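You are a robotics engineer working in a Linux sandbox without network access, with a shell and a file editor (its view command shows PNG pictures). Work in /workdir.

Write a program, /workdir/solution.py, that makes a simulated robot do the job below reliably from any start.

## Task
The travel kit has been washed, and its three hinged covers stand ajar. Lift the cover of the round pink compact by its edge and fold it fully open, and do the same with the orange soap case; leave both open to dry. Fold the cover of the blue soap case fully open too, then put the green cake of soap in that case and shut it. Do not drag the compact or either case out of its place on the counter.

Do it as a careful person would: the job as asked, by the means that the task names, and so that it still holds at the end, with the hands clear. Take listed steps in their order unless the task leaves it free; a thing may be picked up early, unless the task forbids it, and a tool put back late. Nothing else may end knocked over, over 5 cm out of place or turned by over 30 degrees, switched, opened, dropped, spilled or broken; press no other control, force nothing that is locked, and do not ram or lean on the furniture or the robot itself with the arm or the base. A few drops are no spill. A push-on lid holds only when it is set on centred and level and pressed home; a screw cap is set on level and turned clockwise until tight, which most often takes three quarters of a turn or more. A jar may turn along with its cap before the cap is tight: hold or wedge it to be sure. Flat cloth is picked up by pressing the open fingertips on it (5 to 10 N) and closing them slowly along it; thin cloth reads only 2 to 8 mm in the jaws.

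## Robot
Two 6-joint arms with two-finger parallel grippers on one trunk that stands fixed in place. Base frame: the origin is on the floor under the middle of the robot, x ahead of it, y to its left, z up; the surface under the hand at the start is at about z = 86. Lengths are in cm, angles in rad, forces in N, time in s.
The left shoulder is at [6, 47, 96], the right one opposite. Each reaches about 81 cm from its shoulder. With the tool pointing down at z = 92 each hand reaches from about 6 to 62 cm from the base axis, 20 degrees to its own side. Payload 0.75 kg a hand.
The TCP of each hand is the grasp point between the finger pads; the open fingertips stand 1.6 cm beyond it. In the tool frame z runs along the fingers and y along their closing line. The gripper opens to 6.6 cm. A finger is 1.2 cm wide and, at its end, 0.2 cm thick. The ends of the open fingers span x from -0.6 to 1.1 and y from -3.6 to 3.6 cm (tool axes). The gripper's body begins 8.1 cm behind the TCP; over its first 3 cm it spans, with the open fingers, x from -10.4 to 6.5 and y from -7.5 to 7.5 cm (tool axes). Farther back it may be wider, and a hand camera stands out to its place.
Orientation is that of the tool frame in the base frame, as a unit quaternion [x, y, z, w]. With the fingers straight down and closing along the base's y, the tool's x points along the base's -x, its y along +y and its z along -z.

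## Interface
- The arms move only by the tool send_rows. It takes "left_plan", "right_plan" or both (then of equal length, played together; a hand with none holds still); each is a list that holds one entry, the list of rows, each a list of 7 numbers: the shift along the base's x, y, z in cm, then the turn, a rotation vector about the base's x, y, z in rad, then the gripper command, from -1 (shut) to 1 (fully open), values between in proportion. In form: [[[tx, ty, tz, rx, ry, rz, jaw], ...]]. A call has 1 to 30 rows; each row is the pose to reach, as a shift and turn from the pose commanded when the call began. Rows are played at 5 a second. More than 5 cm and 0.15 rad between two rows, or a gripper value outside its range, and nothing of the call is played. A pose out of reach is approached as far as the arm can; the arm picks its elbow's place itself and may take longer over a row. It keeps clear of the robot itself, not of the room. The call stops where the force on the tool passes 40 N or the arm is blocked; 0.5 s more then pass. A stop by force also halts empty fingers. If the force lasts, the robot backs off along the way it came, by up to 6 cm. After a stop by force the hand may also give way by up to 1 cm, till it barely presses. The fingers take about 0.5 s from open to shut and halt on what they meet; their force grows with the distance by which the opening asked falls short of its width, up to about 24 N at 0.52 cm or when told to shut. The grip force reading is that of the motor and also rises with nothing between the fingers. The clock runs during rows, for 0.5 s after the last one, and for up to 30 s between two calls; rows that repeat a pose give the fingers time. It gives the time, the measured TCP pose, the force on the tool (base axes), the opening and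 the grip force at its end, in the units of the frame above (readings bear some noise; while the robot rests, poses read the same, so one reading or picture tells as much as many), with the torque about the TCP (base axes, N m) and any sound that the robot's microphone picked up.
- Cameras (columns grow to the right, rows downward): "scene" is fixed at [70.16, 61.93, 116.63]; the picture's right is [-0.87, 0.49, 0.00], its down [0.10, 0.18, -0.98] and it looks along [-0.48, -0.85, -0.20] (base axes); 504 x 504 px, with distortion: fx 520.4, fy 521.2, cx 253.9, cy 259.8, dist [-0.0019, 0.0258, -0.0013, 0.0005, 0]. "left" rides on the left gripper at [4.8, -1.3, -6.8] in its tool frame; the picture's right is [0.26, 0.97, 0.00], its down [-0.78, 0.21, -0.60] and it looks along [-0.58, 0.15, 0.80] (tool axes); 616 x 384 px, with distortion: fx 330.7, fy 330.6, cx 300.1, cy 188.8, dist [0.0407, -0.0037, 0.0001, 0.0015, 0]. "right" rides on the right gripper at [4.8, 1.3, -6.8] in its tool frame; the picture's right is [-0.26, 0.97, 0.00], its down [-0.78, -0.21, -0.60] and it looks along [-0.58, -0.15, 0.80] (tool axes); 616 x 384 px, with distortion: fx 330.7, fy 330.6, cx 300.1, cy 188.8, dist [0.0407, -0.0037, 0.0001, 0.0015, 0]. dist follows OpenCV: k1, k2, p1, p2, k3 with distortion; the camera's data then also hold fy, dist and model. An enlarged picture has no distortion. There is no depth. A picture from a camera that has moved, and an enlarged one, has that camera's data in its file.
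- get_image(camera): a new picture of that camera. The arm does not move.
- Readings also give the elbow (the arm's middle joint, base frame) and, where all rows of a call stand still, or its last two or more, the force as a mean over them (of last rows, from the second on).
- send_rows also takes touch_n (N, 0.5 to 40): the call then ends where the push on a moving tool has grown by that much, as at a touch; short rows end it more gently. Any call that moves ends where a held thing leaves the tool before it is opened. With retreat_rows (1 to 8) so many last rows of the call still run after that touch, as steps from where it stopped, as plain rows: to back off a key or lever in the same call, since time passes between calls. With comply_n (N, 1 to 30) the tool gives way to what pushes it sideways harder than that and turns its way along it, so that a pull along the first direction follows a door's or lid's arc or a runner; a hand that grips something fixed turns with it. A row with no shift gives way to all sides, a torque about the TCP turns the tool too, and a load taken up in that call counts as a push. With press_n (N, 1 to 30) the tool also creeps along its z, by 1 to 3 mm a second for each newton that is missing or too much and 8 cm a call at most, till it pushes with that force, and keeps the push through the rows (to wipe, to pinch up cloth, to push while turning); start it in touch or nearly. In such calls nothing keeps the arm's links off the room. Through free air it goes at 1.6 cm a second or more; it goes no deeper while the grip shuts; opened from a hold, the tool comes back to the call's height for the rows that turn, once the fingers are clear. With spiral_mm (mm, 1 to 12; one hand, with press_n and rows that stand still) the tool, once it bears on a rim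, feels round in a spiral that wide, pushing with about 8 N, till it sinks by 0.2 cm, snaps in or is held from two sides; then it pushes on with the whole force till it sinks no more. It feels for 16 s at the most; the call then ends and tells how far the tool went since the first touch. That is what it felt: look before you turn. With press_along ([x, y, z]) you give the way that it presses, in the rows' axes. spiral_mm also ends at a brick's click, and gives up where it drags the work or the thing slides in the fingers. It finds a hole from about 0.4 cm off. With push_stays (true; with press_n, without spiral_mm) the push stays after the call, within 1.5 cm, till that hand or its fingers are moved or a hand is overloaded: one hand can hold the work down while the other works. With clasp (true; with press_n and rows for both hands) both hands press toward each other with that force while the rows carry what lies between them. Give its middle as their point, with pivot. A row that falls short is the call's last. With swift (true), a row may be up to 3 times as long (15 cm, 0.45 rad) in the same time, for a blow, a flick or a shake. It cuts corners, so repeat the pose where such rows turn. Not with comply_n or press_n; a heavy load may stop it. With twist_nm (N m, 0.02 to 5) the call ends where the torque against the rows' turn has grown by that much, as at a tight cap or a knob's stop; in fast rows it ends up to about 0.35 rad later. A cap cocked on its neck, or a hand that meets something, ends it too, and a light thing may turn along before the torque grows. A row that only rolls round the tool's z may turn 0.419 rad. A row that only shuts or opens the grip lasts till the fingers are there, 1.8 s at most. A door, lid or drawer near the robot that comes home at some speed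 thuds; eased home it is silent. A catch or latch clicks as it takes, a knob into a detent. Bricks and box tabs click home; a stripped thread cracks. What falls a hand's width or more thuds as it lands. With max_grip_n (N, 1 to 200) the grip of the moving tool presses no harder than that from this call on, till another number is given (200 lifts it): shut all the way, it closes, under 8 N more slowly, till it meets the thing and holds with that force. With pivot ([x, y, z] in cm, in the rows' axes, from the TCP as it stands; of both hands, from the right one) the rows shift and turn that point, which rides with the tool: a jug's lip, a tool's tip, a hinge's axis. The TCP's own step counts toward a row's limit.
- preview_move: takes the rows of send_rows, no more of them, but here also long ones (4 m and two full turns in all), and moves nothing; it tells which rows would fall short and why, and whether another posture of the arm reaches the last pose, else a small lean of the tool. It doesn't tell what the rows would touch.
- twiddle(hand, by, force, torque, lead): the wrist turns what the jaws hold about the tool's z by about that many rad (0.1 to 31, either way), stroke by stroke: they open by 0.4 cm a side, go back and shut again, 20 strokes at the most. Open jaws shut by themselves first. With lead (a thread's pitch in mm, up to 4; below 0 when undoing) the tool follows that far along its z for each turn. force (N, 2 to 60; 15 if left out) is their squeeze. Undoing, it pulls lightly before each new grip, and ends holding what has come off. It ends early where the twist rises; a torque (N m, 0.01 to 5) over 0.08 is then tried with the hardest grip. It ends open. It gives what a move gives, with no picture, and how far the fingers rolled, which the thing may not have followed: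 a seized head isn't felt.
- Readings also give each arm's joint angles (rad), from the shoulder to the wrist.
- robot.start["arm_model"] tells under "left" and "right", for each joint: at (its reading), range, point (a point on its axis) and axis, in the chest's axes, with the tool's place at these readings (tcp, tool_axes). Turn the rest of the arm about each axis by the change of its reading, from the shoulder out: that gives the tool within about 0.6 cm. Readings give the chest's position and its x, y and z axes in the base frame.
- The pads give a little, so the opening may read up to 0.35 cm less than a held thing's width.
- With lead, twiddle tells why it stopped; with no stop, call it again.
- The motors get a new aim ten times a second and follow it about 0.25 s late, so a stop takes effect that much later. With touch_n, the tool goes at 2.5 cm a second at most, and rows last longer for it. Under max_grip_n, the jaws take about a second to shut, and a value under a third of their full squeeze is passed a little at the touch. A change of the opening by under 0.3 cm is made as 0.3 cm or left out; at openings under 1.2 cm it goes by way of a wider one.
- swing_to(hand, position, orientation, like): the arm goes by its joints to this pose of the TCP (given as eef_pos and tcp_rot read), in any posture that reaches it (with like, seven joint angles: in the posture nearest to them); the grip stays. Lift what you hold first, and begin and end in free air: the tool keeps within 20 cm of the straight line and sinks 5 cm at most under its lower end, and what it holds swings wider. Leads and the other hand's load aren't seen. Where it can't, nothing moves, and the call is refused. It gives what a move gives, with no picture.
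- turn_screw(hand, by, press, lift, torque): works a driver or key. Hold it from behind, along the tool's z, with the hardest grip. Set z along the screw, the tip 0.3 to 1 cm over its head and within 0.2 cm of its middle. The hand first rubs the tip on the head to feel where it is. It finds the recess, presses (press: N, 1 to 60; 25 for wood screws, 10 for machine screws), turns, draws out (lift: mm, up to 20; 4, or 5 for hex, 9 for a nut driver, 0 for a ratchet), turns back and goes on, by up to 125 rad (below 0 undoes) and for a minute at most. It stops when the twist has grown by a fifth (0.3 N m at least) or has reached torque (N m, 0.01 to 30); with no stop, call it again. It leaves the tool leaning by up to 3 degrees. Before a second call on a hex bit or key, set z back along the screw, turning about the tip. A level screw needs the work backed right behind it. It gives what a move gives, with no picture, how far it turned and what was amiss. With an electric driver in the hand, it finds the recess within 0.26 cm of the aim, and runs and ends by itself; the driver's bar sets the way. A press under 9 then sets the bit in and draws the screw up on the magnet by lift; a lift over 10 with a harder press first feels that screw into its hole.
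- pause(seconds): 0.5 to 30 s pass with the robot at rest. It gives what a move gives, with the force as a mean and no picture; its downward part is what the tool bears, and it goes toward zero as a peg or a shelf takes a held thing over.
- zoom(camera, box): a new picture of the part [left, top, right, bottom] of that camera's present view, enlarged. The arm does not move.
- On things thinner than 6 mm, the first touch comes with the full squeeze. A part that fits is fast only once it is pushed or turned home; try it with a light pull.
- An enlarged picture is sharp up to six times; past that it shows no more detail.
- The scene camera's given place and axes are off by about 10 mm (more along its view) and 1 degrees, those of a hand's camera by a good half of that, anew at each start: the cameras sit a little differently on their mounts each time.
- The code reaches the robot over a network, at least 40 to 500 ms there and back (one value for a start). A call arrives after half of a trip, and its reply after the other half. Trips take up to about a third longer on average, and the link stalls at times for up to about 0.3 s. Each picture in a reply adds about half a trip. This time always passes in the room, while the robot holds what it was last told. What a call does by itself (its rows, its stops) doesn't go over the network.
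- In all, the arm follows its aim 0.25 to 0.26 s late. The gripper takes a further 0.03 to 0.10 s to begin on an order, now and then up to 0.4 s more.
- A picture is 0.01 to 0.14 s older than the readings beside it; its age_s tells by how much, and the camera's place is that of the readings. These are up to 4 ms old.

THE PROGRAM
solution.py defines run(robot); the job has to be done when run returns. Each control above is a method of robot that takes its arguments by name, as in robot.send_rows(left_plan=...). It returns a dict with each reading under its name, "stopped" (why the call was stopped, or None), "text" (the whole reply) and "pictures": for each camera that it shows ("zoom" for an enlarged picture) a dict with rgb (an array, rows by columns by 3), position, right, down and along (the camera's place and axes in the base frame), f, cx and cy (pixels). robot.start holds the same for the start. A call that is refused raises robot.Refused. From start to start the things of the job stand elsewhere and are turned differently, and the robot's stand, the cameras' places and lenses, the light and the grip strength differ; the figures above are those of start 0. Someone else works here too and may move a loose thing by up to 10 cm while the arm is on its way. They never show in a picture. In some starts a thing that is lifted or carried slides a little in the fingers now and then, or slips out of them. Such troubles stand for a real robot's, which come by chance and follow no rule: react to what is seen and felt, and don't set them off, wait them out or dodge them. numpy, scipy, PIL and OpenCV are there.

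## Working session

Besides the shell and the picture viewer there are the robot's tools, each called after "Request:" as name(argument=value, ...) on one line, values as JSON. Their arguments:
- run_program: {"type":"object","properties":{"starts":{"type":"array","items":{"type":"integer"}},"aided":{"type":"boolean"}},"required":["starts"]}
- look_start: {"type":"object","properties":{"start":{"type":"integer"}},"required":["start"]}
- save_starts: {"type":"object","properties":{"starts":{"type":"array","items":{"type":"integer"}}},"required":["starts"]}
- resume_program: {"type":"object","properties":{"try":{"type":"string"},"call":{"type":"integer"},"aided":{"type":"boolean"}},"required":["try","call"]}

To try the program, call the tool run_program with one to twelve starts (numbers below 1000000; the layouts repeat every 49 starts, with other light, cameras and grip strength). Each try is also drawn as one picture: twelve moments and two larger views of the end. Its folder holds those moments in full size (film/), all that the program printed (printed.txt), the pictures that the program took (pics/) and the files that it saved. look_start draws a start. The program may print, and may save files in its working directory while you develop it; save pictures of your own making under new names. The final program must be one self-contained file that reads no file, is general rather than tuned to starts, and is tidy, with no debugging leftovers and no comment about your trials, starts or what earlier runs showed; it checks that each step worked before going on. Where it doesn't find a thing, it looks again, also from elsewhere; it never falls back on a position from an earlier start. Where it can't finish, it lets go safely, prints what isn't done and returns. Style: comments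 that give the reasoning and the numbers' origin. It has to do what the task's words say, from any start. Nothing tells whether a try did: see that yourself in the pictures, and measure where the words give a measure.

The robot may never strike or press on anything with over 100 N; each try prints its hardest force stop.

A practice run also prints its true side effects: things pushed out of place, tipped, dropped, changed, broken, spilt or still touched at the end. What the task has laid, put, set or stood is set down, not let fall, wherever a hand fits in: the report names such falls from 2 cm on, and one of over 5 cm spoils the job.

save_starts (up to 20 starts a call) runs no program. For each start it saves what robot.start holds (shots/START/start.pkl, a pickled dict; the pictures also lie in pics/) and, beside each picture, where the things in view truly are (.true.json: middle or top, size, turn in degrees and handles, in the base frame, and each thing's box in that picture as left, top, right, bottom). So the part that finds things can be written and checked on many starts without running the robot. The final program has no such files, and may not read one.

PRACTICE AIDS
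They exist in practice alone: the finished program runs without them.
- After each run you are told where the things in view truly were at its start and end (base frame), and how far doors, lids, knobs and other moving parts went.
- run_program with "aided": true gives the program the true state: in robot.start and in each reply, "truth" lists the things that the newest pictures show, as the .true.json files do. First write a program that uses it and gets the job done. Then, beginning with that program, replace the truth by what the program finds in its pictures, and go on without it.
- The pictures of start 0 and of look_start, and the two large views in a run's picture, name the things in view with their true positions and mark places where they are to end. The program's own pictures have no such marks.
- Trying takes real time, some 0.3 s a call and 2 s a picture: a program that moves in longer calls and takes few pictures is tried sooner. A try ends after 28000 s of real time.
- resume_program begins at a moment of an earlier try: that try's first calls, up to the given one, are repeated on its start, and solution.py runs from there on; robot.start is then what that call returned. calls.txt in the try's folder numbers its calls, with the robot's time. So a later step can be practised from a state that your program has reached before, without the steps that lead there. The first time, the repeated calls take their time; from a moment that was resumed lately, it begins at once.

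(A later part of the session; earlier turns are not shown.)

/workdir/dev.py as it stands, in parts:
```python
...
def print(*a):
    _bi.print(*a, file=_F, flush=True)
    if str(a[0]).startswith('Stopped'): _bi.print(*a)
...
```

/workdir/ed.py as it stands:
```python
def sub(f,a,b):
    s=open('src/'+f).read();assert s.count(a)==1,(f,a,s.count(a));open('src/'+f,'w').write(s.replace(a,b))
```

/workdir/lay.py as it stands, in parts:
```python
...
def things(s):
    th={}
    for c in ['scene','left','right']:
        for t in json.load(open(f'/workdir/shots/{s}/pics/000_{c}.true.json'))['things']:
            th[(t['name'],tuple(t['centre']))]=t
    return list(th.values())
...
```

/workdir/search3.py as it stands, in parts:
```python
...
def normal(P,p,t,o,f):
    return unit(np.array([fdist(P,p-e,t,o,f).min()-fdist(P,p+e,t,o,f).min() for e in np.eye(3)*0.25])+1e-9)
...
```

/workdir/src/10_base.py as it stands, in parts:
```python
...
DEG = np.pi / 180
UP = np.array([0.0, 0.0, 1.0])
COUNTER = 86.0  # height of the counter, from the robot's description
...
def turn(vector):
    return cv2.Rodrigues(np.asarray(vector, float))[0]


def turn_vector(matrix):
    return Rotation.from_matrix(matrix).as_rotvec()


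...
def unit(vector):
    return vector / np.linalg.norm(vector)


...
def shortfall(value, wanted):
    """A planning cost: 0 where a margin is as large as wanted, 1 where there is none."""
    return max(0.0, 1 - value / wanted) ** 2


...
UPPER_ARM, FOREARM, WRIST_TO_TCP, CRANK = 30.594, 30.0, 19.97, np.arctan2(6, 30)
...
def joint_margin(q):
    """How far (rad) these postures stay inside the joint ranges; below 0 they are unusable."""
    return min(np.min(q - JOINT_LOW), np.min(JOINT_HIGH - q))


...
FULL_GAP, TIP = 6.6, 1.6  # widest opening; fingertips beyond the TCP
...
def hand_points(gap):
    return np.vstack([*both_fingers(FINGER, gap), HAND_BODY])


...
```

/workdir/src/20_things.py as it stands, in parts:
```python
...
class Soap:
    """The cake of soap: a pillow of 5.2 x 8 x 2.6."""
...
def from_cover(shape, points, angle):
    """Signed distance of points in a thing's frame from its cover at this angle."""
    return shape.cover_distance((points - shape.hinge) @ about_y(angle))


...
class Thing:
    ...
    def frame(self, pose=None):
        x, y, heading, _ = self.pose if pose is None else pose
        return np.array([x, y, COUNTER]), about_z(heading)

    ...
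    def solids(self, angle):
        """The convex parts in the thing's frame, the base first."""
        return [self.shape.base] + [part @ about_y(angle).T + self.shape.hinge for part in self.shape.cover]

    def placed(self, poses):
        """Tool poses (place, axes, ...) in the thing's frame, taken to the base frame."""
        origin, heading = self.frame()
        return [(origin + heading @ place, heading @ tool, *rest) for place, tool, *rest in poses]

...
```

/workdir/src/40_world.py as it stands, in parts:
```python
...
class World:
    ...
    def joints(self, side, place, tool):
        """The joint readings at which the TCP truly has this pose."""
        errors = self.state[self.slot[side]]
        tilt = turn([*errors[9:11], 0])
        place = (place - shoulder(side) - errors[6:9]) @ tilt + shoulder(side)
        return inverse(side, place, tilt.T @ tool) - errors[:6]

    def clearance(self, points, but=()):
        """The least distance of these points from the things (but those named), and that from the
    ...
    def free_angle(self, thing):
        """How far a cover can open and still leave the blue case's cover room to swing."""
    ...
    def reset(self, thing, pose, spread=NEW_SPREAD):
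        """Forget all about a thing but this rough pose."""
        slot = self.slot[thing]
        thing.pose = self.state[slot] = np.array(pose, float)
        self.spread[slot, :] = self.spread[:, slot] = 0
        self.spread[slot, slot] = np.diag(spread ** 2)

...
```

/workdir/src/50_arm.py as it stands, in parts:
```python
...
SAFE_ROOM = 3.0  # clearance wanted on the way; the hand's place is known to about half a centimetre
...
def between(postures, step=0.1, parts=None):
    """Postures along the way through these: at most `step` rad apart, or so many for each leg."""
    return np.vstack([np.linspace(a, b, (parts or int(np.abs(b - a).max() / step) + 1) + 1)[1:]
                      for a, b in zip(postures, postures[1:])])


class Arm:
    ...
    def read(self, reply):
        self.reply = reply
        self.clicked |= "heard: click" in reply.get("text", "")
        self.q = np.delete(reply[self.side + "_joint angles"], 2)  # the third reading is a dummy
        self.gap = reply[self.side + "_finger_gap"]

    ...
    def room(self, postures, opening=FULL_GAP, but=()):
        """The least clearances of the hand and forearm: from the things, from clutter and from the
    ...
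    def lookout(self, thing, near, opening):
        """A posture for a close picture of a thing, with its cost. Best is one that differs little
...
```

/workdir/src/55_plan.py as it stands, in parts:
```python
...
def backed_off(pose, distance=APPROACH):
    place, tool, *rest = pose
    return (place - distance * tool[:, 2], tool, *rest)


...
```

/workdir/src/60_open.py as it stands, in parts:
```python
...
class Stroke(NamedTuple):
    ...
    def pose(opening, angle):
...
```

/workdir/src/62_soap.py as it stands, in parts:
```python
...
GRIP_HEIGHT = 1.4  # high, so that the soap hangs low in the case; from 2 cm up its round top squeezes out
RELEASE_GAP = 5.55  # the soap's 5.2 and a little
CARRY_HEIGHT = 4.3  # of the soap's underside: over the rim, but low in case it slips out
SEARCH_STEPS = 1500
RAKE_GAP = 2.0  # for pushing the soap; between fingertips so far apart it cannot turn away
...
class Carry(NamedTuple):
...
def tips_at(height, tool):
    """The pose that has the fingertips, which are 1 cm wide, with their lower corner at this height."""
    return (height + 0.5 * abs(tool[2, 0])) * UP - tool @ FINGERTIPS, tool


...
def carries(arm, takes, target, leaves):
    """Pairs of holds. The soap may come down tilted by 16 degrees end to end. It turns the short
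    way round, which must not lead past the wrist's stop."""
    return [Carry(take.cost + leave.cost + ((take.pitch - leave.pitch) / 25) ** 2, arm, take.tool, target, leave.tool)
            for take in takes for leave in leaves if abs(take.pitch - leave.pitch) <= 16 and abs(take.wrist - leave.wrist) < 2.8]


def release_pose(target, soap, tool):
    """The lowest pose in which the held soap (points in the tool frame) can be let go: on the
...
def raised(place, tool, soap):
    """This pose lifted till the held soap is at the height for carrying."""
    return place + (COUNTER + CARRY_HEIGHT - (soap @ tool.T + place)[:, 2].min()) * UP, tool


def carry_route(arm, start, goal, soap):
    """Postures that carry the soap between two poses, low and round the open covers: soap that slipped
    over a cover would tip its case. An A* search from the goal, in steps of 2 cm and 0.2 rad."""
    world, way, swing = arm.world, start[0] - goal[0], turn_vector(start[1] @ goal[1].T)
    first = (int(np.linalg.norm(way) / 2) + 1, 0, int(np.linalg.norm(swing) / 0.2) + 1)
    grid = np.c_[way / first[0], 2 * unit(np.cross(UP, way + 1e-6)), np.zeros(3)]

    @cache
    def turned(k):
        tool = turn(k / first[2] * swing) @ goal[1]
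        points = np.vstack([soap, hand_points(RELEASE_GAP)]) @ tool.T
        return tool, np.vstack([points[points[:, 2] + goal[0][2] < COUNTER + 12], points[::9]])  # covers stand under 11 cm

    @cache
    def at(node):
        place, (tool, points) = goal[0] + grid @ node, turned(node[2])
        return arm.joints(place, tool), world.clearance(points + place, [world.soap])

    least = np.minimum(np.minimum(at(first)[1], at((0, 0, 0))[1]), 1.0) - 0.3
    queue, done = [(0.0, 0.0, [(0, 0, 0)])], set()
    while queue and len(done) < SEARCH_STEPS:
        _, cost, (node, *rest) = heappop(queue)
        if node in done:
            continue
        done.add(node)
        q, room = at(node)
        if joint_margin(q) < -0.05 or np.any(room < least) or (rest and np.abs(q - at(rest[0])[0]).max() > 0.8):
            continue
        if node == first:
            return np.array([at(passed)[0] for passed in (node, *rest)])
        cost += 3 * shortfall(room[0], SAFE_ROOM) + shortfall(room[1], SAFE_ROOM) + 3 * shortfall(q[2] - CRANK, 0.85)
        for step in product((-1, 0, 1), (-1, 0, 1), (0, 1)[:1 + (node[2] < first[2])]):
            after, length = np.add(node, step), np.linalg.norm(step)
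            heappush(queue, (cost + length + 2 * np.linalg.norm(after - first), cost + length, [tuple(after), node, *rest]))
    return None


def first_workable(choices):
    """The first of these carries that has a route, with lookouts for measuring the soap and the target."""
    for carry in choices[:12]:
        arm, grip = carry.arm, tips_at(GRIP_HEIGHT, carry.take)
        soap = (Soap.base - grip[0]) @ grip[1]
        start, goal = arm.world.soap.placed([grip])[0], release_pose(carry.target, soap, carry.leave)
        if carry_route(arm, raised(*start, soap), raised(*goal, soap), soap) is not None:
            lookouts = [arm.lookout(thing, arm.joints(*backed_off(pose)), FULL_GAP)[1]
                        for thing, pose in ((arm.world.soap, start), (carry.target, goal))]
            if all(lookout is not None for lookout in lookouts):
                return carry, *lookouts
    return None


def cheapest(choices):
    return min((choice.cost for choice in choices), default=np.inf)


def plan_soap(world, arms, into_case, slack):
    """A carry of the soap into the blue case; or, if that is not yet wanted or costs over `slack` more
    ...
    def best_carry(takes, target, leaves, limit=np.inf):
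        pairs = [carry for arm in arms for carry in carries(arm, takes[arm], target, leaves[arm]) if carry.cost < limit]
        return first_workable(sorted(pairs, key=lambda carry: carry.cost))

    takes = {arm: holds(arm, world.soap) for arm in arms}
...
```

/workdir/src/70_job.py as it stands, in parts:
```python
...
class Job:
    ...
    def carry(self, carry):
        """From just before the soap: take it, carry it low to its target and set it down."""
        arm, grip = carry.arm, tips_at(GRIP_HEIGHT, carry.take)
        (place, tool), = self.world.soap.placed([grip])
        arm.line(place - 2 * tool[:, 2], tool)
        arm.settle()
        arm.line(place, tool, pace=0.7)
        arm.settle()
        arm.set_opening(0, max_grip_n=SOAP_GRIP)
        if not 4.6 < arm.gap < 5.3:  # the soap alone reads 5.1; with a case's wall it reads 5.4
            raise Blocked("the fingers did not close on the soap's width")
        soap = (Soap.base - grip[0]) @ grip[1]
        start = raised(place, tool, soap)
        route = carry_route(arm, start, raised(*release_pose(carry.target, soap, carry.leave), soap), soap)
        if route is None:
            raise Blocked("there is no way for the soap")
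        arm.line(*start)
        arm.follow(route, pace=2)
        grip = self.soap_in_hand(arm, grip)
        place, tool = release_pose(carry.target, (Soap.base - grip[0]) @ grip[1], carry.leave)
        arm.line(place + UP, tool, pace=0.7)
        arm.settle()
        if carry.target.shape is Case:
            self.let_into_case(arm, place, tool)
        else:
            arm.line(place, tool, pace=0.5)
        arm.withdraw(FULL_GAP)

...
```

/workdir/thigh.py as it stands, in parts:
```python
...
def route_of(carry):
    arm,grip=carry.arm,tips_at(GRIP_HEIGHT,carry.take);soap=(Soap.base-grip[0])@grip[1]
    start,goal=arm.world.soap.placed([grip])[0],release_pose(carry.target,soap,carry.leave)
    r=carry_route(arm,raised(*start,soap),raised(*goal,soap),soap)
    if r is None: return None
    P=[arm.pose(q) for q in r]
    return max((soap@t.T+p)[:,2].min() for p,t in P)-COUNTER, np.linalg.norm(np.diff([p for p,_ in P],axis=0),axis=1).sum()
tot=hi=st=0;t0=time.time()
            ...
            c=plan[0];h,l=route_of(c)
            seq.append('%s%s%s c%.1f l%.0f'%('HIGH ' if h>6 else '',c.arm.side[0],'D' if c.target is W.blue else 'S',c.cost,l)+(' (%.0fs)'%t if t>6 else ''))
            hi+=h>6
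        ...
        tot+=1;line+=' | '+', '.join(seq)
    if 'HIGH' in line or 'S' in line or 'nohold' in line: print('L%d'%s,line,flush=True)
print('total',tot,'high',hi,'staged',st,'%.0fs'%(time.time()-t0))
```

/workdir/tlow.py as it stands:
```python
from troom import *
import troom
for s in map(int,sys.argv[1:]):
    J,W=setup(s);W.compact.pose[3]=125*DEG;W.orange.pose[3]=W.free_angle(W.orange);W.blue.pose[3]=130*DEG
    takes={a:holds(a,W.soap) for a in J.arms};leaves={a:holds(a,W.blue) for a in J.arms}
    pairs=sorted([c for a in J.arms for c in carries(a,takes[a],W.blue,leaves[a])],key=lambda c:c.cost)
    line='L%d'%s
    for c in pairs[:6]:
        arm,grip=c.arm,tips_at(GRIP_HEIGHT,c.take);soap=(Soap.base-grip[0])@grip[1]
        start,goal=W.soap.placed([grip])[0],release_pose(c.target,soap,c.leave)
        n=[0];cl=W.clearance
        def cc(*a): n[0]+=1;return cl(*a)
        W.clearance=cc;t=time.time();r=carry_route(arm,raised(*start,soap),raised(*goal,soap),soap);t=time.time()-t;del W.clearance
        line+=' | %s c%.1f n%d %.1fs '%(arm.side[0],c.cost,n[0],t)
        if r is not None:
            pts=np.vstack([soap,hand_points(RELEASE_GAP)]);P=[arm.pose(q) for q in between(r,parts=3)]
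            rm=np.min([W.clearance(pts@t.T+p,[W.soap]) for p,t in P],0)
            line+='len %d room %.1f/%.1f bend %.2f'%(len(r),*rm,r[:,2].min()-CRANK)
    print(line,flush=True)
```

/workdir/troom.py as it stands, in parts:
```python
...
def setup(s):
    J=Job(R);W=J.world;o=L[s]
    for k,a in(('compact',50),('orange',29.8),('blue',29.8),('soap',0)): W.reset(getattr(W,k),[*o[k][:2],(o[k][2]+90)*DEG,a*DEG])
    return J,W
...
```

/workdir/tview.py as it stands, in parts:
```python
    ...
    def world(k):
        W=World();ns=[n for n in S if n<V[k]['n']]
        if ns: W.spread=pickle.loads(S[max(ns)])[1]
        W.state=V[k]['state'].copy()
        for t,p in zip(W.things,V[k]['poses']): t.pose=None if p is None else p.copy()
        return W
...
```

```bash
cd /workdir && python - <<'E'
from ed import sub
sub('62_soap.py','''        cost += 3 * shortfall(room[0], SAFE_ROOM) + shortfall(room[1], SAFE_ROOM) + 3 * shortfall(q[2] - CRANK, 0.85)
''','''        fallen = soap[::4] @ turned(node[2])[0].T + goal[0] + grid @ node - CARRY_HEIGHT * UP
        below = world.clearance(fallen, [world.soap, world.blue])[0]
        cost += [12, 2, 4] @ np.maximum(1 - np.r_[room, below] / 2.5, 0) ** 2 + 6 * shortfall(q[2] - CRANK, 0.85)
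''')
sub('62_soap.py','cost + length + 2 * np.linalg.norm','cost + length + 1.5 * np.linalg.norm')
sub('62_soap.py','SEARCH_STEPS = 1500','SEARCH_STEPS = 3000')
E
sed -i "s/            line+='len %d room %.1f\/%.1f bend %.2f'%(len(r),\*rm,r\[:,2\].min()-CRANK)/            cv=min(from_cover(Case,(pts@t.T+p-W.blue.frame()[0])@W.blue.frame()[1],130*DEG).min() for p,t in P);ot=min(W.clearance(pts@t.T+p,[W.soap,W.blue])[0] for p,t in P);line+='len %d cover %.1f oth %.1f cl %.1f bend %.2f'%(len(r),cv,ot,rm[1],r[:,2].min()-CRANK)/; s/pairs\[:6\]/pairs[:6:2]/" tlow.py; timeout 500 python tlow.py 0 14 15 21 33 39 26 28 48
```

```text
L0 | r c2.3 n64 0.1s len 11 cover 2.3 oth 4.8 cl 6.2 bend 0.66 | r c2.3 n63 0.1s len 11 cover 2.3 oth 6.3 cl 6.2 bend 0.66 | r c2.4 n68 0.1s len 11 cover 2.2 oth 6.3 cl 6.2 bend 0.66
L14 | r c0.1 n544 0.6s len 18 cover 1.1 oth 2.2 cl 10.8 bend 0.65 | r c0.1 n555 0.6s len 18 cover 1.1 oth 2.2 cl 12.1 bend 0.42 | r c0.2 n587 0.6s len 18 cover 1.6 oth 2.2 cl 8.8 bend 0.77
L15 | l c0.2 n1741 1.9s len 38 cover 1.6 oth 2.2 cl 1.7 bend 0.77 | l c0.3 n1947 2.1s len 38 cover 1.6 oth 2.1 cl 2.5 bend 0.94 | l c0.3 n1695 1.8s len 39 cover 1.7 oth 2.5 cl 1.6 bend 0.81
L21 | l c0.4 n1145 1.2s len 32 cover 1.7 oth 1.9 cl 2.3 bend 0.80 | l c0.7 n1124 1.1s len 32 cover 1.7 oth 2.1 cl 2.4 bend 0.75 | l c0.8 n1183 1.2s len 32 cover 1.6 oth 2.1 cl 2.6 bend 0.73
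L33 | r c0.6 n181 0.2s  | r c0.6 n188 0.3s  | r c0.6 n719 0.9s len 26 cover 1.8 oth 0.7 cl -0.1 bend 0.74
L39 | r c0.1 n1077 1.2s len 26 cover 1.6 oth 1.4 cl 0.5 bend 0.68 | r c0.1 n744 0.8s len 19 cover 1.6 oth 2.5 cl 12.5 bend 0.64 | r c0.1 n698 0.8s len 21 cover 1.6 oth 2.5 cl 11.4 bend 0.75
L26 | r c9.3 n106 0.1s len 14 cover -0.0 oth 4.2 cl 2.5 bend 0.34 | r c9.5 n89 0.1s len 14 cover 0.1 oth 4.2 cl 2.6 bend 0.34 | r c10.4 n89 0.1s len 14 cover 0.1 oth 4.2 cl 2.6 bend 0.35
L28 | r c2.9 n498 0.6s len 15 cover 0.8 oth 2.8 cl 6.5 bend 0.65 | r c3.3 n704 0.8s len 15 cover 0.3 oth 3.0 cl 7.0 bend 0.69 | r c3.6 n718 0.9s len 15 cover 0.3 oth 2.3 cl 6.7 bend 0.80
L48 | l c4.8 n1066 1.3s len 37 cover 0.5 oth 2.3 cl 1.9 bend 0.65 | l c4.9 n367 0.4s len 13 cover 0.9 oth 2.1 cl 4.4 bend 0.25 | l c5.3 n1078 1.3s len 36 cover 0.3 oth 2.1 cl 2.7 bend 0.58
```

```bash
cd /workdir && python - <<'E'
s=open('thigh.py').read()
s=s.replace("""    return max((soap@t.T+p)[:,2].min() for p,t in P)-COUNTER, np.linalg.norm(np.diff([p for p,_ in P],axis=0),axis=1).sum()""",
"""    W=arm.world;pts=np.vstack([soap,hand_points(RELEASE_GAP)]);P3=[arm.pose(q) for q in between(r,parts=3)]
    cv=min(from_cover(th.shape,(pts@t.T+p-th.frame()[0])@th.frame()[1],th.pose[3]).min() for p,t in P3 for th in W.things[:3])
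    cl=min(W.clearance(pts@t.T+p,[W.soap])[1] for p,t in P3)
    return (cv,cl,r[:,2].min()-CRANK), np.linalg.norm(np.diff([p for p,_ in P],axis=0),axis=1).sum()""")
s=s.replace("""('HIGH ' if h>6 else '',""","""('TIGHT %.1f/%.1f/%.2f '%h if h[0]<1.0 or h[1]<0 or h[2]<0.5 else '',""").replace("hi+=h>6","hi+=h[0]<1.0").replace("'HIGH' in line or 'S' in line or","'TIGHT' in line or 's)' in line or").replace("if t>6","if t>12")
open('thigh.py','w').write(s)
E
(timeout 570 python thigh.py 0 4 > /tmp/h0.txt 2>&1 &  timeout 570 python thigh.py 1 4 > /tmp/h1.txt 2>&1; wait); cat /tmp/h0.txt /tmp/h1.txt
```

```text
L18  | TIGHT 1.0/4.3/0.96 lD c0.3 l33 | rS c0.6 l2, lD c0.4 l25 | lD c0.3 l34 | rS c0.3 l3 (70s), lD c0.3 l33
L20  | lD c1.6 l29 | rD c1.0 l36 | lD c1.8 l29 | TIGHT 0.8/9.8/0.70 rD c2.3 l33
L48  | rS c0.3 l3, TIGHT 1.1/5.2/0.24 lD c3.0 l25 | TIGHT 1.1/5.0/0.32 lD c2.5 l29 | rS c0.3 l3, TIGHT 1.2/5.5/0.27 lD c2.7 l24 | rS c0.2 l3, TIGHT 0.8/5.7/0.35 lD c3.1 l27
total 100 high 3 staged 12 376s
L9  | TIGHT 0.5/15.0/1.28 rD c1.3 l19 | TIGHT 0.8/16.3/1.25 rD c1.0 l17 | rD c0.5 l14 | rS c0.1 l2, TIGHT 0.0/8.9/1.01 lD c2.7 l19
L17  | lS c0.2 l5, lD c0.3 l31 | TIGHT 1.6/12.9/0.45 lD c0.1 l35 | lS c0.2 l5, lD c0.3 l32 | TIGHT 1.3/11.9/0.46 lD c0.1 l30
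L33  | TIGHT 0.7/-0.1/0.74 rD c0.6 l59 | TIGHT 1.6/-0.1/0.58 rD c0.8 l59 | TIGHT 0.7/5.3/0.25 rD c0.6 l46 | TIGHT 0.7/5.1/0.75 rD c0.7 l31
L47  | lD c0.9 l30 | lD c0.4 l28 | TIGHT 0.9/7.1/0.82 lD c0.8 l30 | rS c0.0 l6, lD c1.2 l32
total 96 high 7 staged 14 316s
```

```bash
cd /workdir && cat > tl18.py <<'E'
from troom import *
import troom
s,k=int(sys.argv[1]),int(sys.argv[2])
rng=np.random.default_rng(s*100+k)
J,W=setup(s)
W.compact.pose[3]=125*DEG;W.orange.pose[3]=W.free_angle(W.orange)
for th in (W.compact,W.orange,W.blue): W.reset(th,th.pose+np.r_[rng.normal(0,.5,2),rng.normal(0,3*DEG),0]*(k>0))
if k%2:
    p0=W.soap.pose.copy()
    for _ in range(50):
        a=rng.uniform(0,7);W.reset(W.soap,p0+[*(rng.uniform(4,10)*np.array([np.cos(a),np.sin(a)])),0,0]);oo,h=W.soap.frame()
        if W.clearance(Soap.base@h.T+oo,[W.soap])[0]>1.0 and W.soap.pose[0]>18: break
W.blue.pose[3]=130*DEG
print([ (t.name,t.pose) for t in W.things])
cr=troom.carry_route
def cr2(arm,a,b,soap):
    t=time.time();r=cr(arm,a,b,soap);print(arm.side,a[0],b[0],arm.joints(*a),arm.joints(*b),None if r is None else len(r),'%.1f'%(time.time()-t),flush=True);return r
troom.carry_route=cr2
plan_soap(W,J.arms,True,1.2)
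E
timeout 200 python tl18.py 18 3 | cut -c1-200 | head -30
```

```text
[('the pink compact', array([53.17, -0.1 , -0.15,  2.18])), ('the orange case', array([42.49, 33.23,  0.01,  2.27])), ('the blue case', array([58.84, 12.99,  3.98,  2.27])), ('the soap', array([45.13,
left [45.33 -0.73 93.45] [58.31 13.47 93.68] [ 0.76  1.11  0.2   0.4   1.68 -1.18] [ 0.54  0.62  1.16  0.15  0.82 -0.27] None 5.4
left [45.33 -0.73 93.45] [58.49 13.3  93.45] [ 0.76  1.11  0.2   0.4   1.68 -1.18] [ 0.55  0.73  0.93  0.09  1.07 -0.22] None 5.4
left [45.33 -0.73 93.45] [58.52 13.34 93.62] [ 0.76  1.11  0.2   0.4   1.68 -1.18] [ 0.59  0.71  0.96 -0.08  1.03 -0.15] None 5.3
left [45.33 -0.73 93.45] [58.34 13.51 93.78] [ 0.76  1.11  0.2   0.4   1.68 -1.18] [ 0.58  0.61  1.19 -0.05  0.77 -0.17] None 5.2
left [45.33 -0.73 93.45] [58.27 13.43 93.78] [ 0.76  1.11  0.2   0.4   1.68 -1.18] [ 0.49  0.64  1.12  0.32  0.88 -0.35] None 5.2
left [45.33 -0.73 93.45] [58.13 13.63 93.97] [ 0.76  1.11  0.2   0.4   1.68 -1.18] [ 0.53  0.55  1.34  0.25  0.59 -0.37] None 5.2
left [45.33 -0.73 93.45] [58.08 13.58 94.03] [ 0.76  1.11  0.2   0.4   1.68 -1.18] [ 0.49  0.56  1.31  0.45  0.65 -0.47] None 5.3
left [45.33 -0.73 93.45] [58.18 13.69 94.03] [ 0.76  1.11  0.2   0.4   1.68 -1.18] [ 0.57  0.54  1.36  0.01  0.54 -0.23] None 5.3
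left [45.33 -0.73 93.45] [58.46 13.27 93.62] [ 0.76  1.11  0.2   0.4   1.68 -1.18] [ 0.5   0.76  0.88  0.24  1.13 -0.27] None 5.3
left [45.33 -0.73 93.45] [58.35 13.15 93.79] [ 0.76  1.11  0.2   0.4   1.68 -1.18] [ 0.64  0.7   1.   -0.25  1.   -0.07] None 5.2
left [45.33 -0.73 93.45] [58.18 13.34 93.91] [ 0.76  1.11  0.2   0.4   1.68 -1.18] [ 0.63  0.6   1.22 -0.26  0.75 -0.05] None 5.3
left [45.33 -0.73 93.45] [58.43 13.61 93.91] [ 0.76  1.11  0.2   0.4   1.68 -1.18] [ 0.45  0.67  1.08  0.48  0.95 -0.41] None 5.3
left [42.    0.68 93.44] [58.34 13.45 93.44] [ 0.78  0.59  1.23  0.47  0.97 -0.99] [ 0.54  0.63  1.16  0.15  0.81 -0.27] 15 0.4
right [44.93 -1.58 93.45] [42.   -0.47 93.45] [ 0.82  0.63  1.11  0.15  1.01 -0.37] [ 0.82  0.65  1.07  0.31  1.13 -0.85] 4 0.0
```

```bash
cd /workdir && python - <<'E'
from ed import sub
s=open('src/62_soap.py').read()
a=s.index('def carry_route(');b=s.index('def first_workable(')
new='''def carry_route(arm, start, goal, soap):
    """Postures that carry the soap between two poses, low and round the open covers: soap that slipped
    over a cover would tip its case. An A* search, in steps of 2 cm along and aside and of 0.2 rad."""
    world, way, swing = arm.world, goal[0] - start[0], turn_vector(goal[1] @ start[1].T)
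    ends = first, last = (0, 0, 0), (int(np.linalg.norm(way) / 2) + 1, 0, int(np.linalg.norm(swing) / 0.2) + 1)
    grid = np.c_[way / last[0], 2 * unit(np.cross(UP, way + 1e-6)), np.zeros(3)]
    tools = [turn(share * swing) @ start[1] for share in np.linspace(0, 1, last[2] + 1)]
    loads = [np.vstack([soap, hand_points(RELEASE_GAP)]) @ tool.T + start[0] for tool in tools]
    loads = [np.vstack([load[load[:, 2] < COUNTER + 12], load[::9]]) for load in loads]  # covers stand under 11 cm

    @cache
    def posture(node):
        return arm.joints(start[0] + grid @ node, tools[node[2]])

    def room(node):
        """From the things, from clutter, and from what the soap would fall on."""
        load = loads[node[2]] + grid @ node
        return np.r_[world.clearance(load, [world.soap]),
                     world.clearance(load[:len(soap):4] - CARRY_HEIGHT * UP, [world.soap, world.blue])[0]]

    if joint_margin(np.array([posture(end) for end in ends])) < -0.05:
        return None
    least = np.minimum(np.minimum(room(first), room(last)), [1, 1, -np.inf]) - 0.3
    source, sink = sorted(ends, key=lambda end: room(end)[0])  # from the tighter end, a search fails soonest
    queue, done = [(0.0, 0.0, [source])], set()
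    while queue and len(done) < SEARCH_STEPS:
        _, cost, path = heappop(queue)
        node, q = path[-1], posture(path[-1])
        if node in done or joint_margin(q) < -0.05 or np.abs(q - posture(path[-2:][0])).max() > 0.8:
            continue
        done.add(node)
        here = room(node)
        if np.any(here < least):
            continue
        if node == sink:
            return np.array([posture(passed) for passed in (path if sink == last else path[::-1])])
        cost += [12, 2, 4] @ np.maximum(1 - here / 2.5, 0) ** 2 + 6 * shortfall(q[2] - CRANK, 0.85)
        for step in product((-1, 0, 1), (-1, 0, 1), {0, np.sign(sink[2] - node[2])}):
            after, so_far = np.add(node, step), cost + np.linalg.norm(step)
            heappush(queue, (so_far + 1.5 * np.linalg.norm(after - sink), so_far, path + [tuple(after)]))
    return None


'''
open('src/62_soap.py','w').write(s[:a]+new+s[b:])
sub('62_soap.py','SEARCH_STEPS = 3000','SEARCH_STEPS = 2000  # the longest ways round a cover take about 1000')
E
timeout 200 python tl18.py 18 3 | cut -c1-200 | tail -3; timeout 300 python tlow.py 14 15 21 33 39
```

```text
left [45.33 -0.73 93.45] [58.43 13.61 93.91] [ 0.76  1.11  0.2   0.4   1.68 -1.18] [ 0.45  0.67  1.08  0.48  0.95 -0.41] None 0.0
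left [42.    0.68 93.44] [58.34 13.45 93.44] [ 0.78  0.59  1.23  0.47  0.97 -0.99] [ 0.54  0.63  1.16  0.15  0.81 -0.27] 15 0.4
right [44.93 -1.58 93.45] [42.   -0.47 93.45] [ 0.82  0.63  1.11  0.15  1.01 -0.37] [ 0.82  0.65  1.07  0.31  1.13 -0.85] 4 0.0
L14 | r c0.1 n592 0.5s len 18 cover 1.1 oth 2.2 cl 10.8 bend 0.65 | r c0.1 n594 0.5s len 18 cover 1.1 oth 2.2 cl 12.1 bend 0.42 | r c0.2 n654 0.6s len 18 cover 1.1 oth 2.2 cl 8.8 bend 0.77
L15 | l c0.2 n1922 1.8s len 38 cover 1.6 oth 2.2 cl 1.7 bend 0.77 | l c0.3 n2116 2.0s len 38 cover 1.6 oth 2.1 cl 2.5 bend 0.94 | l c0.3 n1948 1.8s len 39 cover 1.7 oth 2.5 cl 1.6 bend 0.81
L21 | l c0.4 n1244 1.1s len 32 cover 1.7 oth 1.9 cl 2.3 bend 0.80 | l c0.7 n1232 1.1s len 32 cover 1.7 oth 2.1 cl 2.4 bend 0.75 | l c0.8 n1254 1.1s len 32 cover 1.6 oth 2.1 cl 2.5 bend 0.73
L33 | r c0.6 n192 0.2s  | r c0.6 n194 0.2s  | r c0.6 n918 0.8s len 26 cover 1.8 oth 0.7 cl -0.1 bend 0.74
L39 | r c0.1 n1150 1.0s len 26 cover 1.6 oth 1.4 cl 0.5 bend 0.68 | r c0.1 n806 0.7s len 19 cover 1.3 oth 2.5 cl 12.9 bend 0.64 | r c0.1 n756 0.7s len 21 cover 1.3 oth 2.5 cl 11.5 bend 0.75
```

```bash
cd /workdir && sed -i 's/rng=np.random.default_rng(s\*100+k)/rng=np.random.default_rng(s*100+k+int(sys.argv[3]))/' thigh.py && (timeout 570 python thigh.py 0 6 10 > /tmp/h0.txt 2>&1 &  timeout 570 python thigh.py 1 6 10 > /tmp/h1.txt 2>&1; wait); cat /tmp/h0.txt /tmp/h1.txt
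```

```text
L14  | rD c0.1 l38 | rS c0.1 l4, rD c0.2 l31 | TIGHT 0.9/11.0/0.66 rD c0.1 l39 | rD c0.1 l58 | rD c0.1 l39 | rD c0.1 l33
L18  | TIGHT 1.0/4.3/0.96 lD c0.3 l33 | TIGHT 1.0/4.1/0.95 lD c0.3 l28 | lD c0.3 l34 | lD c0.3 l37 | lD c0.3 l31 | lD c1.3 l29
L22  | lD c0.6 l34 | lD c0.6 l35 | TIGHT 0.8/3.6/0.79 lD c0.7 l36 | lD c0.6 l37 | TIGHT 0.9/2.6/0.81 lD c0.7 l38 | lD c0.5 l21
L28  | rS c1.4 l3, lD c1.1 l82 | TIGHT 0.0/8.4/0.80 lS c2.5 l11, lD c1.7 l77 | rS c1.6 l3, lD c1.2 l82 | lS c0.5 l5, lD c1.3 l79 | rS c1.6 l3, lD c1.1 l80 | rS c0.7 l6, lD c1.2 l77
L38  | rD c0.4 l30 | TIGHT 1.0/6.8/0.79 rD c0.3 l33 | TIGHT 1.0/9.9/0.78 rD c0.3 l29 | rD c0.3 l33 | TIGHT 0.9/9.9/0.95 rD c0.4 l29 | rD c0.3 l24
L48  | rS c0.3 l3, TIGHT 1.1/5.2/0.24 lD c3.0 l25 | rS c0.0 l3, TIGHT 1.2/6.3/0.35 lD c2.9 l31 | rS c0.1 l4, TIGHT 1.0/5.3/0.35 lD c2.7 l27 | TIGHT 0.4/1.4/0.72 lD c2.9 l80 | rS c0.8 l7, TIGHT 1.4/5.8/0.30 lD c2.7 l23 | rS c0.8 l3, TIGHT 0.9/5.6/0.33 lD c3.1 l22
total 150 high 11 staged 19 480s
L3  | rD c0.5 l22 | TIGHT -0.4/17.0/1.26 lS c0.4 l7, TIGHT 0.9/9.5/0.86 rD c0.5 l23 | rD c0.6 l23 | rD c0.5 l29 | rD c0.5 l22 | lS c1.0 l1, rD c0.8 l24
L9  | TIGHT 0.5/15.0/1.28 rD c1.3 l19 | rD c0.6 l20 | TIGHT 0.7/15.2/1.33 rD c1.0 l18 | TIGHT 0.9/10.6/1.27 rD c1.2 l22 | TIGHT 0.5/14.8/1.28 rD c2.2 l17 | rD c0.3 l26
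L15  | lD c0.2 l86 | lD c0.7 l90 | lD c0.2 l85 | lD c0.3 l89 | lD c0.3 l86 | TIGHT 0.7/3.7/0.80 lD c0.3 l40
L17  | lS c0.2 l5, lD c0.3 l31 | lD c0.4 l27 | lS c0.3 l5, lD c0.4 l31 | lD c0.1 l24 | lS c0.3 l5, lD c0.3 l31 | TIGHT 1.2/14.3/0.49 lD c0.3 l24
L29  | rS c0.1 l3, lD c1.1 l21 | rS c0.0 l1, lD c1.6 l30 | rS c0.1 l3, lD c1.2 l18 | rS c0.1 l8 (13s), lD c1.0 l22 | rS c0.1 l3, lD c1.4 l21 | rS c0.0 l11 (16s), lD c1.2 l31
L33  | TIGHT 0.7/-0.1/0.74 rD c0.6 l59 | rD c0.7 l55 | rD c0.9 l57 | TIGHT 0.7/-0.1/0.74 rD c0.5 l62 | TIGHT 0.6/5.9/0.84 rD c0.5 l33 | TIGHT 0.7/4.8/0.79 rD c0.4 l38
L37  | rD c0.1 l22 | rD c0.3 l18 | rD c0.1 l21 | rD c0.1 l25 | rD c0.1 l22 | TIGHT 0.4/5.1/1.29 rD c0.5 l20
L39  | rD c0.1 l59 | TIGHT 1.0/9.5/0.45 rD c0.1 l33 | rD c0.1 l58 | TIGHT 1.1/12.1/0.39 rD c0.1 l32 | rD c0.1 l61 | TIGHT 1.5/8.1/0.49 rD c0.1 l35
L43  | lD c0.8 l26 | lD c0.9 l36 | lD c0.8 l26 | TIGHT 0.4/13.8/0.88 rS c1.4 l8 (22s), lD c0.9 l23 (19s) | lD c0.5 l26 | TIGHT 0.9/4.5/0.68 lD c0.6 l36
L47  | lD c0.9 l30 | TIGHT 0.6/7.6/0.88 lD c0.5 l26 | lD c0.8 l92 | rS c0.0 l9, lD c0.6 l33 | TIGHT 0.9/7.4/0.82 lD c0.8 l33 | lD c0.6 l31
total 144 high 16 staged 19 536s
```

```bash
cd /workdir && cat > tdraw.py <<'E'
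from troom import *
ims=[]
for s in map(int,sys.argv[1:]):
    J,W=setup(s);W.compact.pose[3]=125*DEG;W.orange.pose[3]=W.free_angle(W.orange);W.blue.pose[3]=130*DEG
    im=np.full((420,420,3),255,np.uint8);px=lambda p:np.c_[210-(p[:,1]-W.orange.pose[1]+18)*6,420-(p[:,0]-12)*6].astype(np.int32)
    g=np.array([[x,y,COUNTER+4] for x in np.arange(12,82,1.) for y in np.arange(-60,70,1.)])
    for p in g:
        if W.clearance(p[None])[1]<0: cv2.circle(im,tuple(px(p[None])[0]),2,(200,200,200),-1)
    for th,c in zip(W.things,[(200,120,255),(0,140,255),(255,80,0),(0,180,0)]):
        o,h=th.frame()
        for x in th.solids(th.pose[3]): cv2.polylines(im,[cv2.convexHull(px(x@h.T+o))],True,c,2)
    for n in range(3):
        plan=plan_soap(W,J.arms,True,1.2+.6*n);c=plan[0]
        arm,grip=c.arm,tips_at(GRIP_HEIGHT,c.take);soap=(Soap.base-grip[0])@grip[1]
        start,goal=W.soap.placed([grip])[0],release_pose(c.target,soap,c.leave)
        r=carry_route(arm,raised(*start,soap),raised(*goal,soap),soap)
        P=[arm.pose(q) for q in r]
        for p,t in P[::2]: cv2.polylines(im,[cv2.convexHull(px(soap@t.T+p))],True,(150,220,150),1);cv2.polylines(im,[px(np.array([p,p-8*t[:,2]]))],False,(120,120,120),1)
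        cv2.polylines(im,[px(np.array([p for p,_ in P]))],False,(0,0,0),2)
        if c.target is W.blue: break
        W.reset(W.soap,c.target.pose)
    cv2.putText(im,'L%d %s'%(s,arm.side),(5,20),0,.6,(0,0,0),2);ims.append(im)
cv2.imwrite('/tmp/routes.png',np.vstack([np.hstack(ims[:3]),np.hstack(ims[3:])]))
E
timeout 400 python tdraw.py 15 28 33 39 21 26
```

```text
(no output)
```

View /tmp/routes.png

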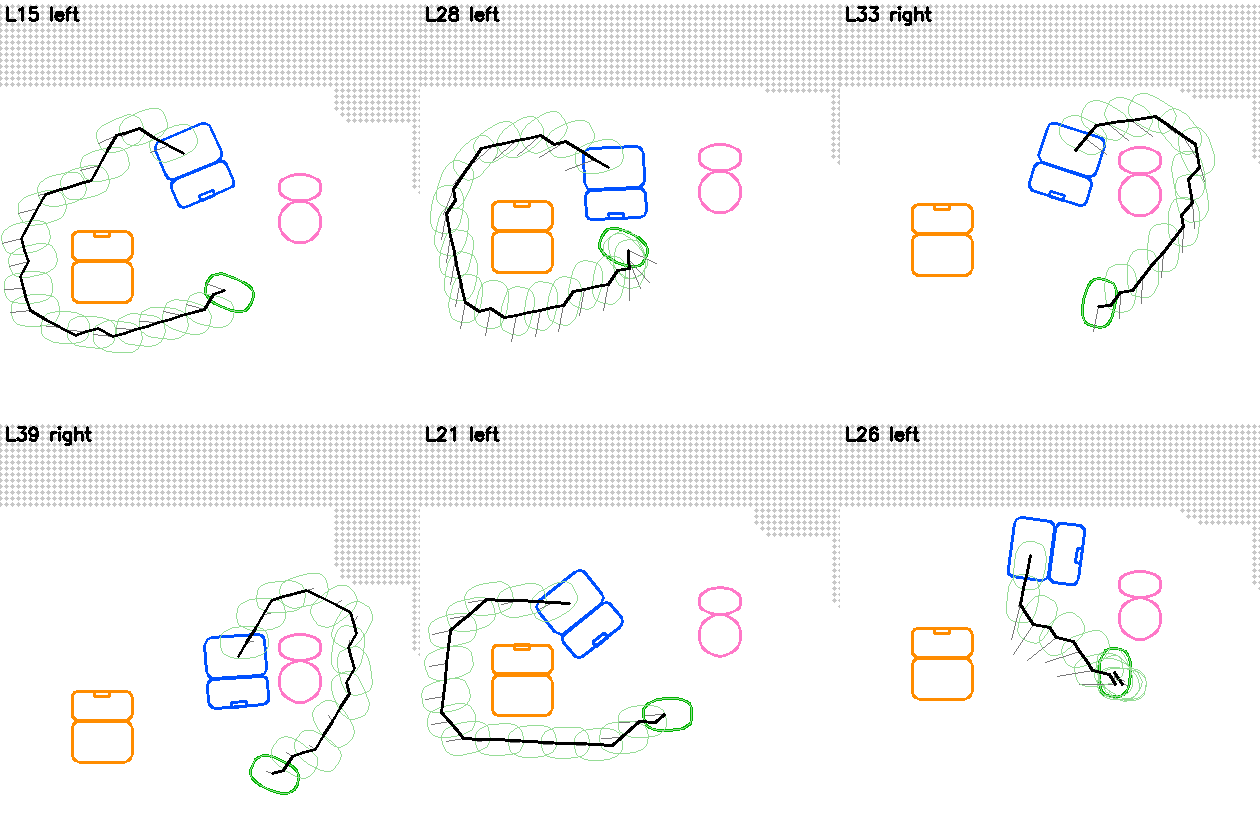

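```bash
cd /workdir && python - <<'E'
from ed import sub
sub('62_soap.py','''    """Postures that carry the soap between two poses, low and round the open covers: soap that slipped
    over a cover would tip its case. An A* search, in steps of 2 cm along and aside and of 0.2 rad."""''',
'''    """The cost and the postures of a way that carries the soap between two poses, low and round the open
    covers: soap that slipped over a cover would tip its case. An A* search in steps of 2 cm and 0.2 rad."""''')
sub('62_soap.py','''< -0.05:
        return None
    least''','''< -0.05:
        return np.inf, None
    least''')
sub('62_soap.py','''            return np.array([posture(passed) for passed in (path if sink == last else path[::-1])])''',
'''            return cost, np.array([posture(passed) for passed in (path if sink == last else path[::-1])])''')
sub('62_soap.py','''path + [tuple(after)]))
    return None''','''path + [tuple(after)]))
    return np.inf, None''')
s=open('src/62_soap.py').read()
a=s.index('def first_workable(');b=s.index('def cheapest(')
new='''def best_workable(choices):
    """Of the cheapest carries, the best with its route counted in, and lookouts for the soap and the target."""
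    least, best = np.inf, None
    for carry in sorted(choices, key=lambda carry: carry.cost)[:12]:
        arm, grip = carry.arm, tips_at(GRIP_HEIGHT, carry.take)
        soap = (Soap.base - grip[0]) @ grip[1]
        start, goal = arm.world.soap.placed([grip])[0], release_pose(carry.target, soap, carry.leave)
        cost = carry.cost + carry_route(arm, raised(*start, soap), raised(*goal, soap), soap)[0] / 25
        if cost < least:
            lookouts = [arm.lookout(thing, arm.joints(*backed_off(pose)), FULL_GAP)[1]
                        for thing, pose in ((arm.world.soap, start), (carry.target, goal))]
            if all(lookout is not None for lookout in lookouts):
                least, best = cost, (carry, *lookouts)
    return best


'''
open('src/62_soap.py','w').write(s[:a]+new+s[b:])
sub('62_soap.py','''        pairs = [carry for arm in arms for carry in carries(arm, takes[arm], target, leaves[arm]) if carry.cost < limit]
        return first_workable(sorted(pairs, key=lambda carry: carry.cost))
''','''        return best_workable([c for arm in arms for c in carries(arm, takes[arm], target, leaves[arm]) if c.cost < limit])
''')
sub('70_job.py','        route = carry_route(','        _, route = carry_route(')
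E
sed -i 's/r=carry_route(/_,r=carry_route(/' thigh.py tdraw.py; sed -i 's/t=time.time();r=carry_route(/t=time.time();_,r=carry_route(/' tlow.py; sed -i "s/if 'TIGHT' in line or/if 'TIGHT' in line or re.search(r' l[5-9]\\\\d',line) or/; s/if t>12/if t>25/" thigh.py; (timeout 575 python thigh.py 0 3 10 > /tmp/h0.txt 2>&1 &  timeout 575 python thigh.py 1 3 10 > /tmp/h1.txt 2>&1; wait); cat /tmp/h0.txt /tmp/h1.txt
```

```text
L14  | rD c0.1 l38 | rS c0.1 l4, rD c0.3 l32 | TIGHT 0.8/11.2/0.66 rD c0.2 l38
L22  | lD c0.6 l35 | lD c0.6 l35 | TIGHT 0.8/3.6/0.79 lD c0.7 l36
L28  | rS c1.4 l3 (27s), lD c1.1 l82 (35s) | TIGHT 0.0/8.4/0.80 lS c2.5 l11, lD c1.7 l79 | rS c1.6 l3, lD c1.2 l82 (34s)
L3  | rD c0.6 l22 | TIGHT -0.4/17.0/1.26 lS c0.4 l7 (25s), rD c0.6 l25 | rD c0.6 l22
L9  | TIGHT 0.5/15.3/1.28 rD c1.3 l17 | rD c0.6 l20 | TIGHT 0.7/14.8/1.33 rD c1.0 l14
L13  | rD c0.6 l28 | rD c0.7 l33 | TIGHT 1.0/8.5/0.77 rD c0.6 l28
L15  | lD c0.3 l86 | lD c0.7 l85 (27s) | lD c0.3 l80
L21  | lD c0.4 l77 | lD c1.2 l82 | lD c0.4 l77
L33  | rD c0.7 l59 | rD c0.7 l55 | rD c0.9 l57
L39  | rD c0.1 l42 | TIGHT 1.2/9.8/0.49 rD c0.2 l36 | rD c0.2 l59
L47  | lD c0.9 l30 | TIGHT 0.6/7.6/0.88 lD c0.5 l26 | TIGHT 0.3/5.9/0.68 lD c1.1 l33
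total 72 high 6 staged 9 554s
```

```bash
cd /workdir && python - <<'E'
from ed import sub
sub('62_soap.py','def carry_route(arm, start, goal, soap):','def carry_route(arm, start, goal, soap, limit=np.inf):')
sub('62_soap.py','''            heappush(queue, (so_far + 1.5 * np.linalg.norm(after - sink), so_far, path + [tuple(after)]))
''','''            ahead = np.linalg.norm(after - sink)
            if so_far + ahead < limit:
                heappush(queue, (so_far + 1.5 * ahead, so_far, path + [tuple(after)]))
''')
sub('62_soap.py','''        cost = carry.cost + carry_route(arm, raised(*start, soap), raised(*goal, soap), soap)[0] / 25
        if cost < least:
''','''        own = 25 * carry.cost  # in steps of a route
        cost, route = carry_route(arm, raised(*start, soap), raised(*goal, soap), soap, least - own - 3)
        if route is not None:
''')
sub('62_soap.py','least, best = cost, (carry, *lookouts)','least, best = own + cost, (carry, *lookouts)')
E
cat > tone.py <<'E'
from troom import *
s,k,off=map(int,sys.argv[1:4])
rng=np.random.default_rng(s*100+k+off)
J,W=setup(s)
W.compact.pose[3]=125*DEG;W.orange.pose[3]=W.free_angle(W.orange)
for th in (W.compact,W.orange,W.blue): W.reset(th,th.pose+np.r_[rng.normal(0,.5,2),rng.normal(0,3*DEG),0]*(k>0))
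if k%2:
    p0=W.soap.pose.copy()
    for _ in range(50):
        a=rng.uniform(0,7);W.reset(W.soap,p0+[*(rng.uniform(4,10)*np.array([np.cos(a),np.sin(a)])),0,0]);oo,h=W.soap.frame()
        if W.clearance(Soap.base@h.T+oo,[W.soap])[0]>1.0 and W.soap.pose[0]>18: break
W.blue.pose[3]=130*DEG
t=time.time();c=plan_soap(W,J.arms,True,1.2)[0];print('%.0fs'%(time.time()-t),c.cost,c.target.name)
arm,grip=c.arm,tips_at(GRIP_HEIGHT,c.take);soap=(Soap.base-grip[0])@grip[1]
start,goal=W.soap.placed([grip])[0],release_pose(c.target,soap,c.leave)
cost,r=carry_route(arm,raised(*start,soap),raised(*goal,soap),soap)
pts=np.vstack([soap,hand_points(RELEASE_GAP)]);P3=[arm.pose(q) for q in np.vstack([r[0],between(r,parts=3)])]
print(cost)
for th in W.things[:3]:
    d=np.array([from_cover(th.shape,(pts@t.T+p-th.frame()[0])@th.frame()[1],th.pose[3]) for p,t in P3]);m=d.min(1)
    if m.min()<2: print(th.name,pts[d[m.argmin()].argmin()],np.round(m,1).tolist())
E
timeout 200 python tone.py 47 2 10;  timeout 200 python tone.py 9 0 10; timeout 200 python tone.py 14 2 10;  timeout 200 python tone.py 3 1 10
```

```text
6s 1.1458076421954095 the blue case
38.233885351693914
the orange case [ 1.57  4.41 -1.55] [16.1, 15.8, 15.4, 15.0, 14.3, 13.6, 12.9, 12.4, 11.8, 11.3, 10.6, 10.0, 9.5, 9.0, 8.6, 8.3, 8.1, 7.8, 7.5, 7.0, 6.5, 6.1, 5.5, 5.0, 4.5, 3.9, 3.4, 2.8, 2.2, 1.6, 1.0, 0.5, 0.3, 0.7, 1.3, 1.3, 1.6, 2.2, 2.8, 3.3, 4.1, 4.6, 4.8]
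the blue case [-1.26 -1.96  4.53] [7.1, 6.9, 6.5, 6.2, 5.8, 5.5, 5.1, 4.6, 4.0, 3.5, 3.2, 2.9, 2.7, 2.6, 2.7, 2.3, 2.1, 2.0, 2.1, 2.4, 2.8, 3.2, 3.0, 2.8, 2.8, 2.7, 2.6, 2.7, 2.0, 1.5, 1.2, 1.1, 1.3, 1.6, 1.9, 2.2, 2.5, 2.4, 2.2, 2.2, 2.0, 1.9, 1.9]
3s 1.252576832269114 the blue case
32.65285059013405
the orange case [ 0.79 -3.09  1.25] [8.6, 8.1, 7.7, 7.4, 7.2, 7.1, 7.1, 7.1, 7.2, 7.3, 6.5, 5.5, 4.6, 3.9, 3.0, 2.2, 2.3, 2.4, 2.5, 2.0, 1.3, 0.5]
the blue case [-1.18  4.08 -0.85] [6.7, 6.3, 6.2, 6.1, 5.8, 5.4, 4.9, 4.0, 3.1, 2.2, 1.7, 1.4, 1.4, 1.2, 1.3, 1.5, 1.2, 0.9, 0.8, 1.0, 1.2, 1.4]
11s 0.24300305854930615 the blue case
47.51280945731174
the orange case [-3.31  1.53  1.94] [17.2, 16.6, 16.0, 15.4, 14.5, 13.7, 12.8, 12.2, 11.6, 11.1, 10.5, 10.0, 9.5, 8.6, 7.7, 6.8, 5.9, 5.0, 4.1, 3.7, 3.3, 3.0, 2.7, 2.4, 2.1, 1.8, 1.5, 1.4, 1.1, 1.0, 1.0, 1.0, 1.2, 1.4, 1.7, 2.1, 2.5, 3.3, 4.1, 4.8, 5.4, 6.1, 6.6, 7.2, 7.7, 8.3, 8.8, 9.4, 10.0, 10.5, 11.0, 11.5, 11.9, 12.3, 12.7]
the blue case [ 4.04 -1.    0.74] [3.6, 3.7, 3.8, 3.8, 3.3, 2.8, 2.4, 2.5, 2.7, 2.9, 3.0, 3.2, 3.5, 3.0, 2.7, 2.4, 2.1, 1.9, 2.1, 1.9, 1.7, 1.7, 1.8, 1.9, 1.7, 1.5, 1.5, 1.4, 1.5, 1.6, 1.7, 1.8, 2.1, 2.2, 2.5, 2.7, 3.0, 2.8, 2.6, 2.7, 2.4, 2.2, 2.0, 2.0, 2.0, 2.1, 2.2, 2.3, 2.4, 2.5, 2.7, 2.8, 2.4, 2.1, 1.7]
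7s 0.39809574029298883 the soap
27.303800784816676
the blue case [-2.62  1.96  2.75] [-0.4, -0.4, 0.4, 1.4, 1.9, 2.4, 2.9, 3.1, 3.0, 2.8, 2.7, 2.6, 2.6, 2.5, 2.5, 2.5, 2.7, 3.0, 3.5, 3.4, 3.4, 3.3]
```

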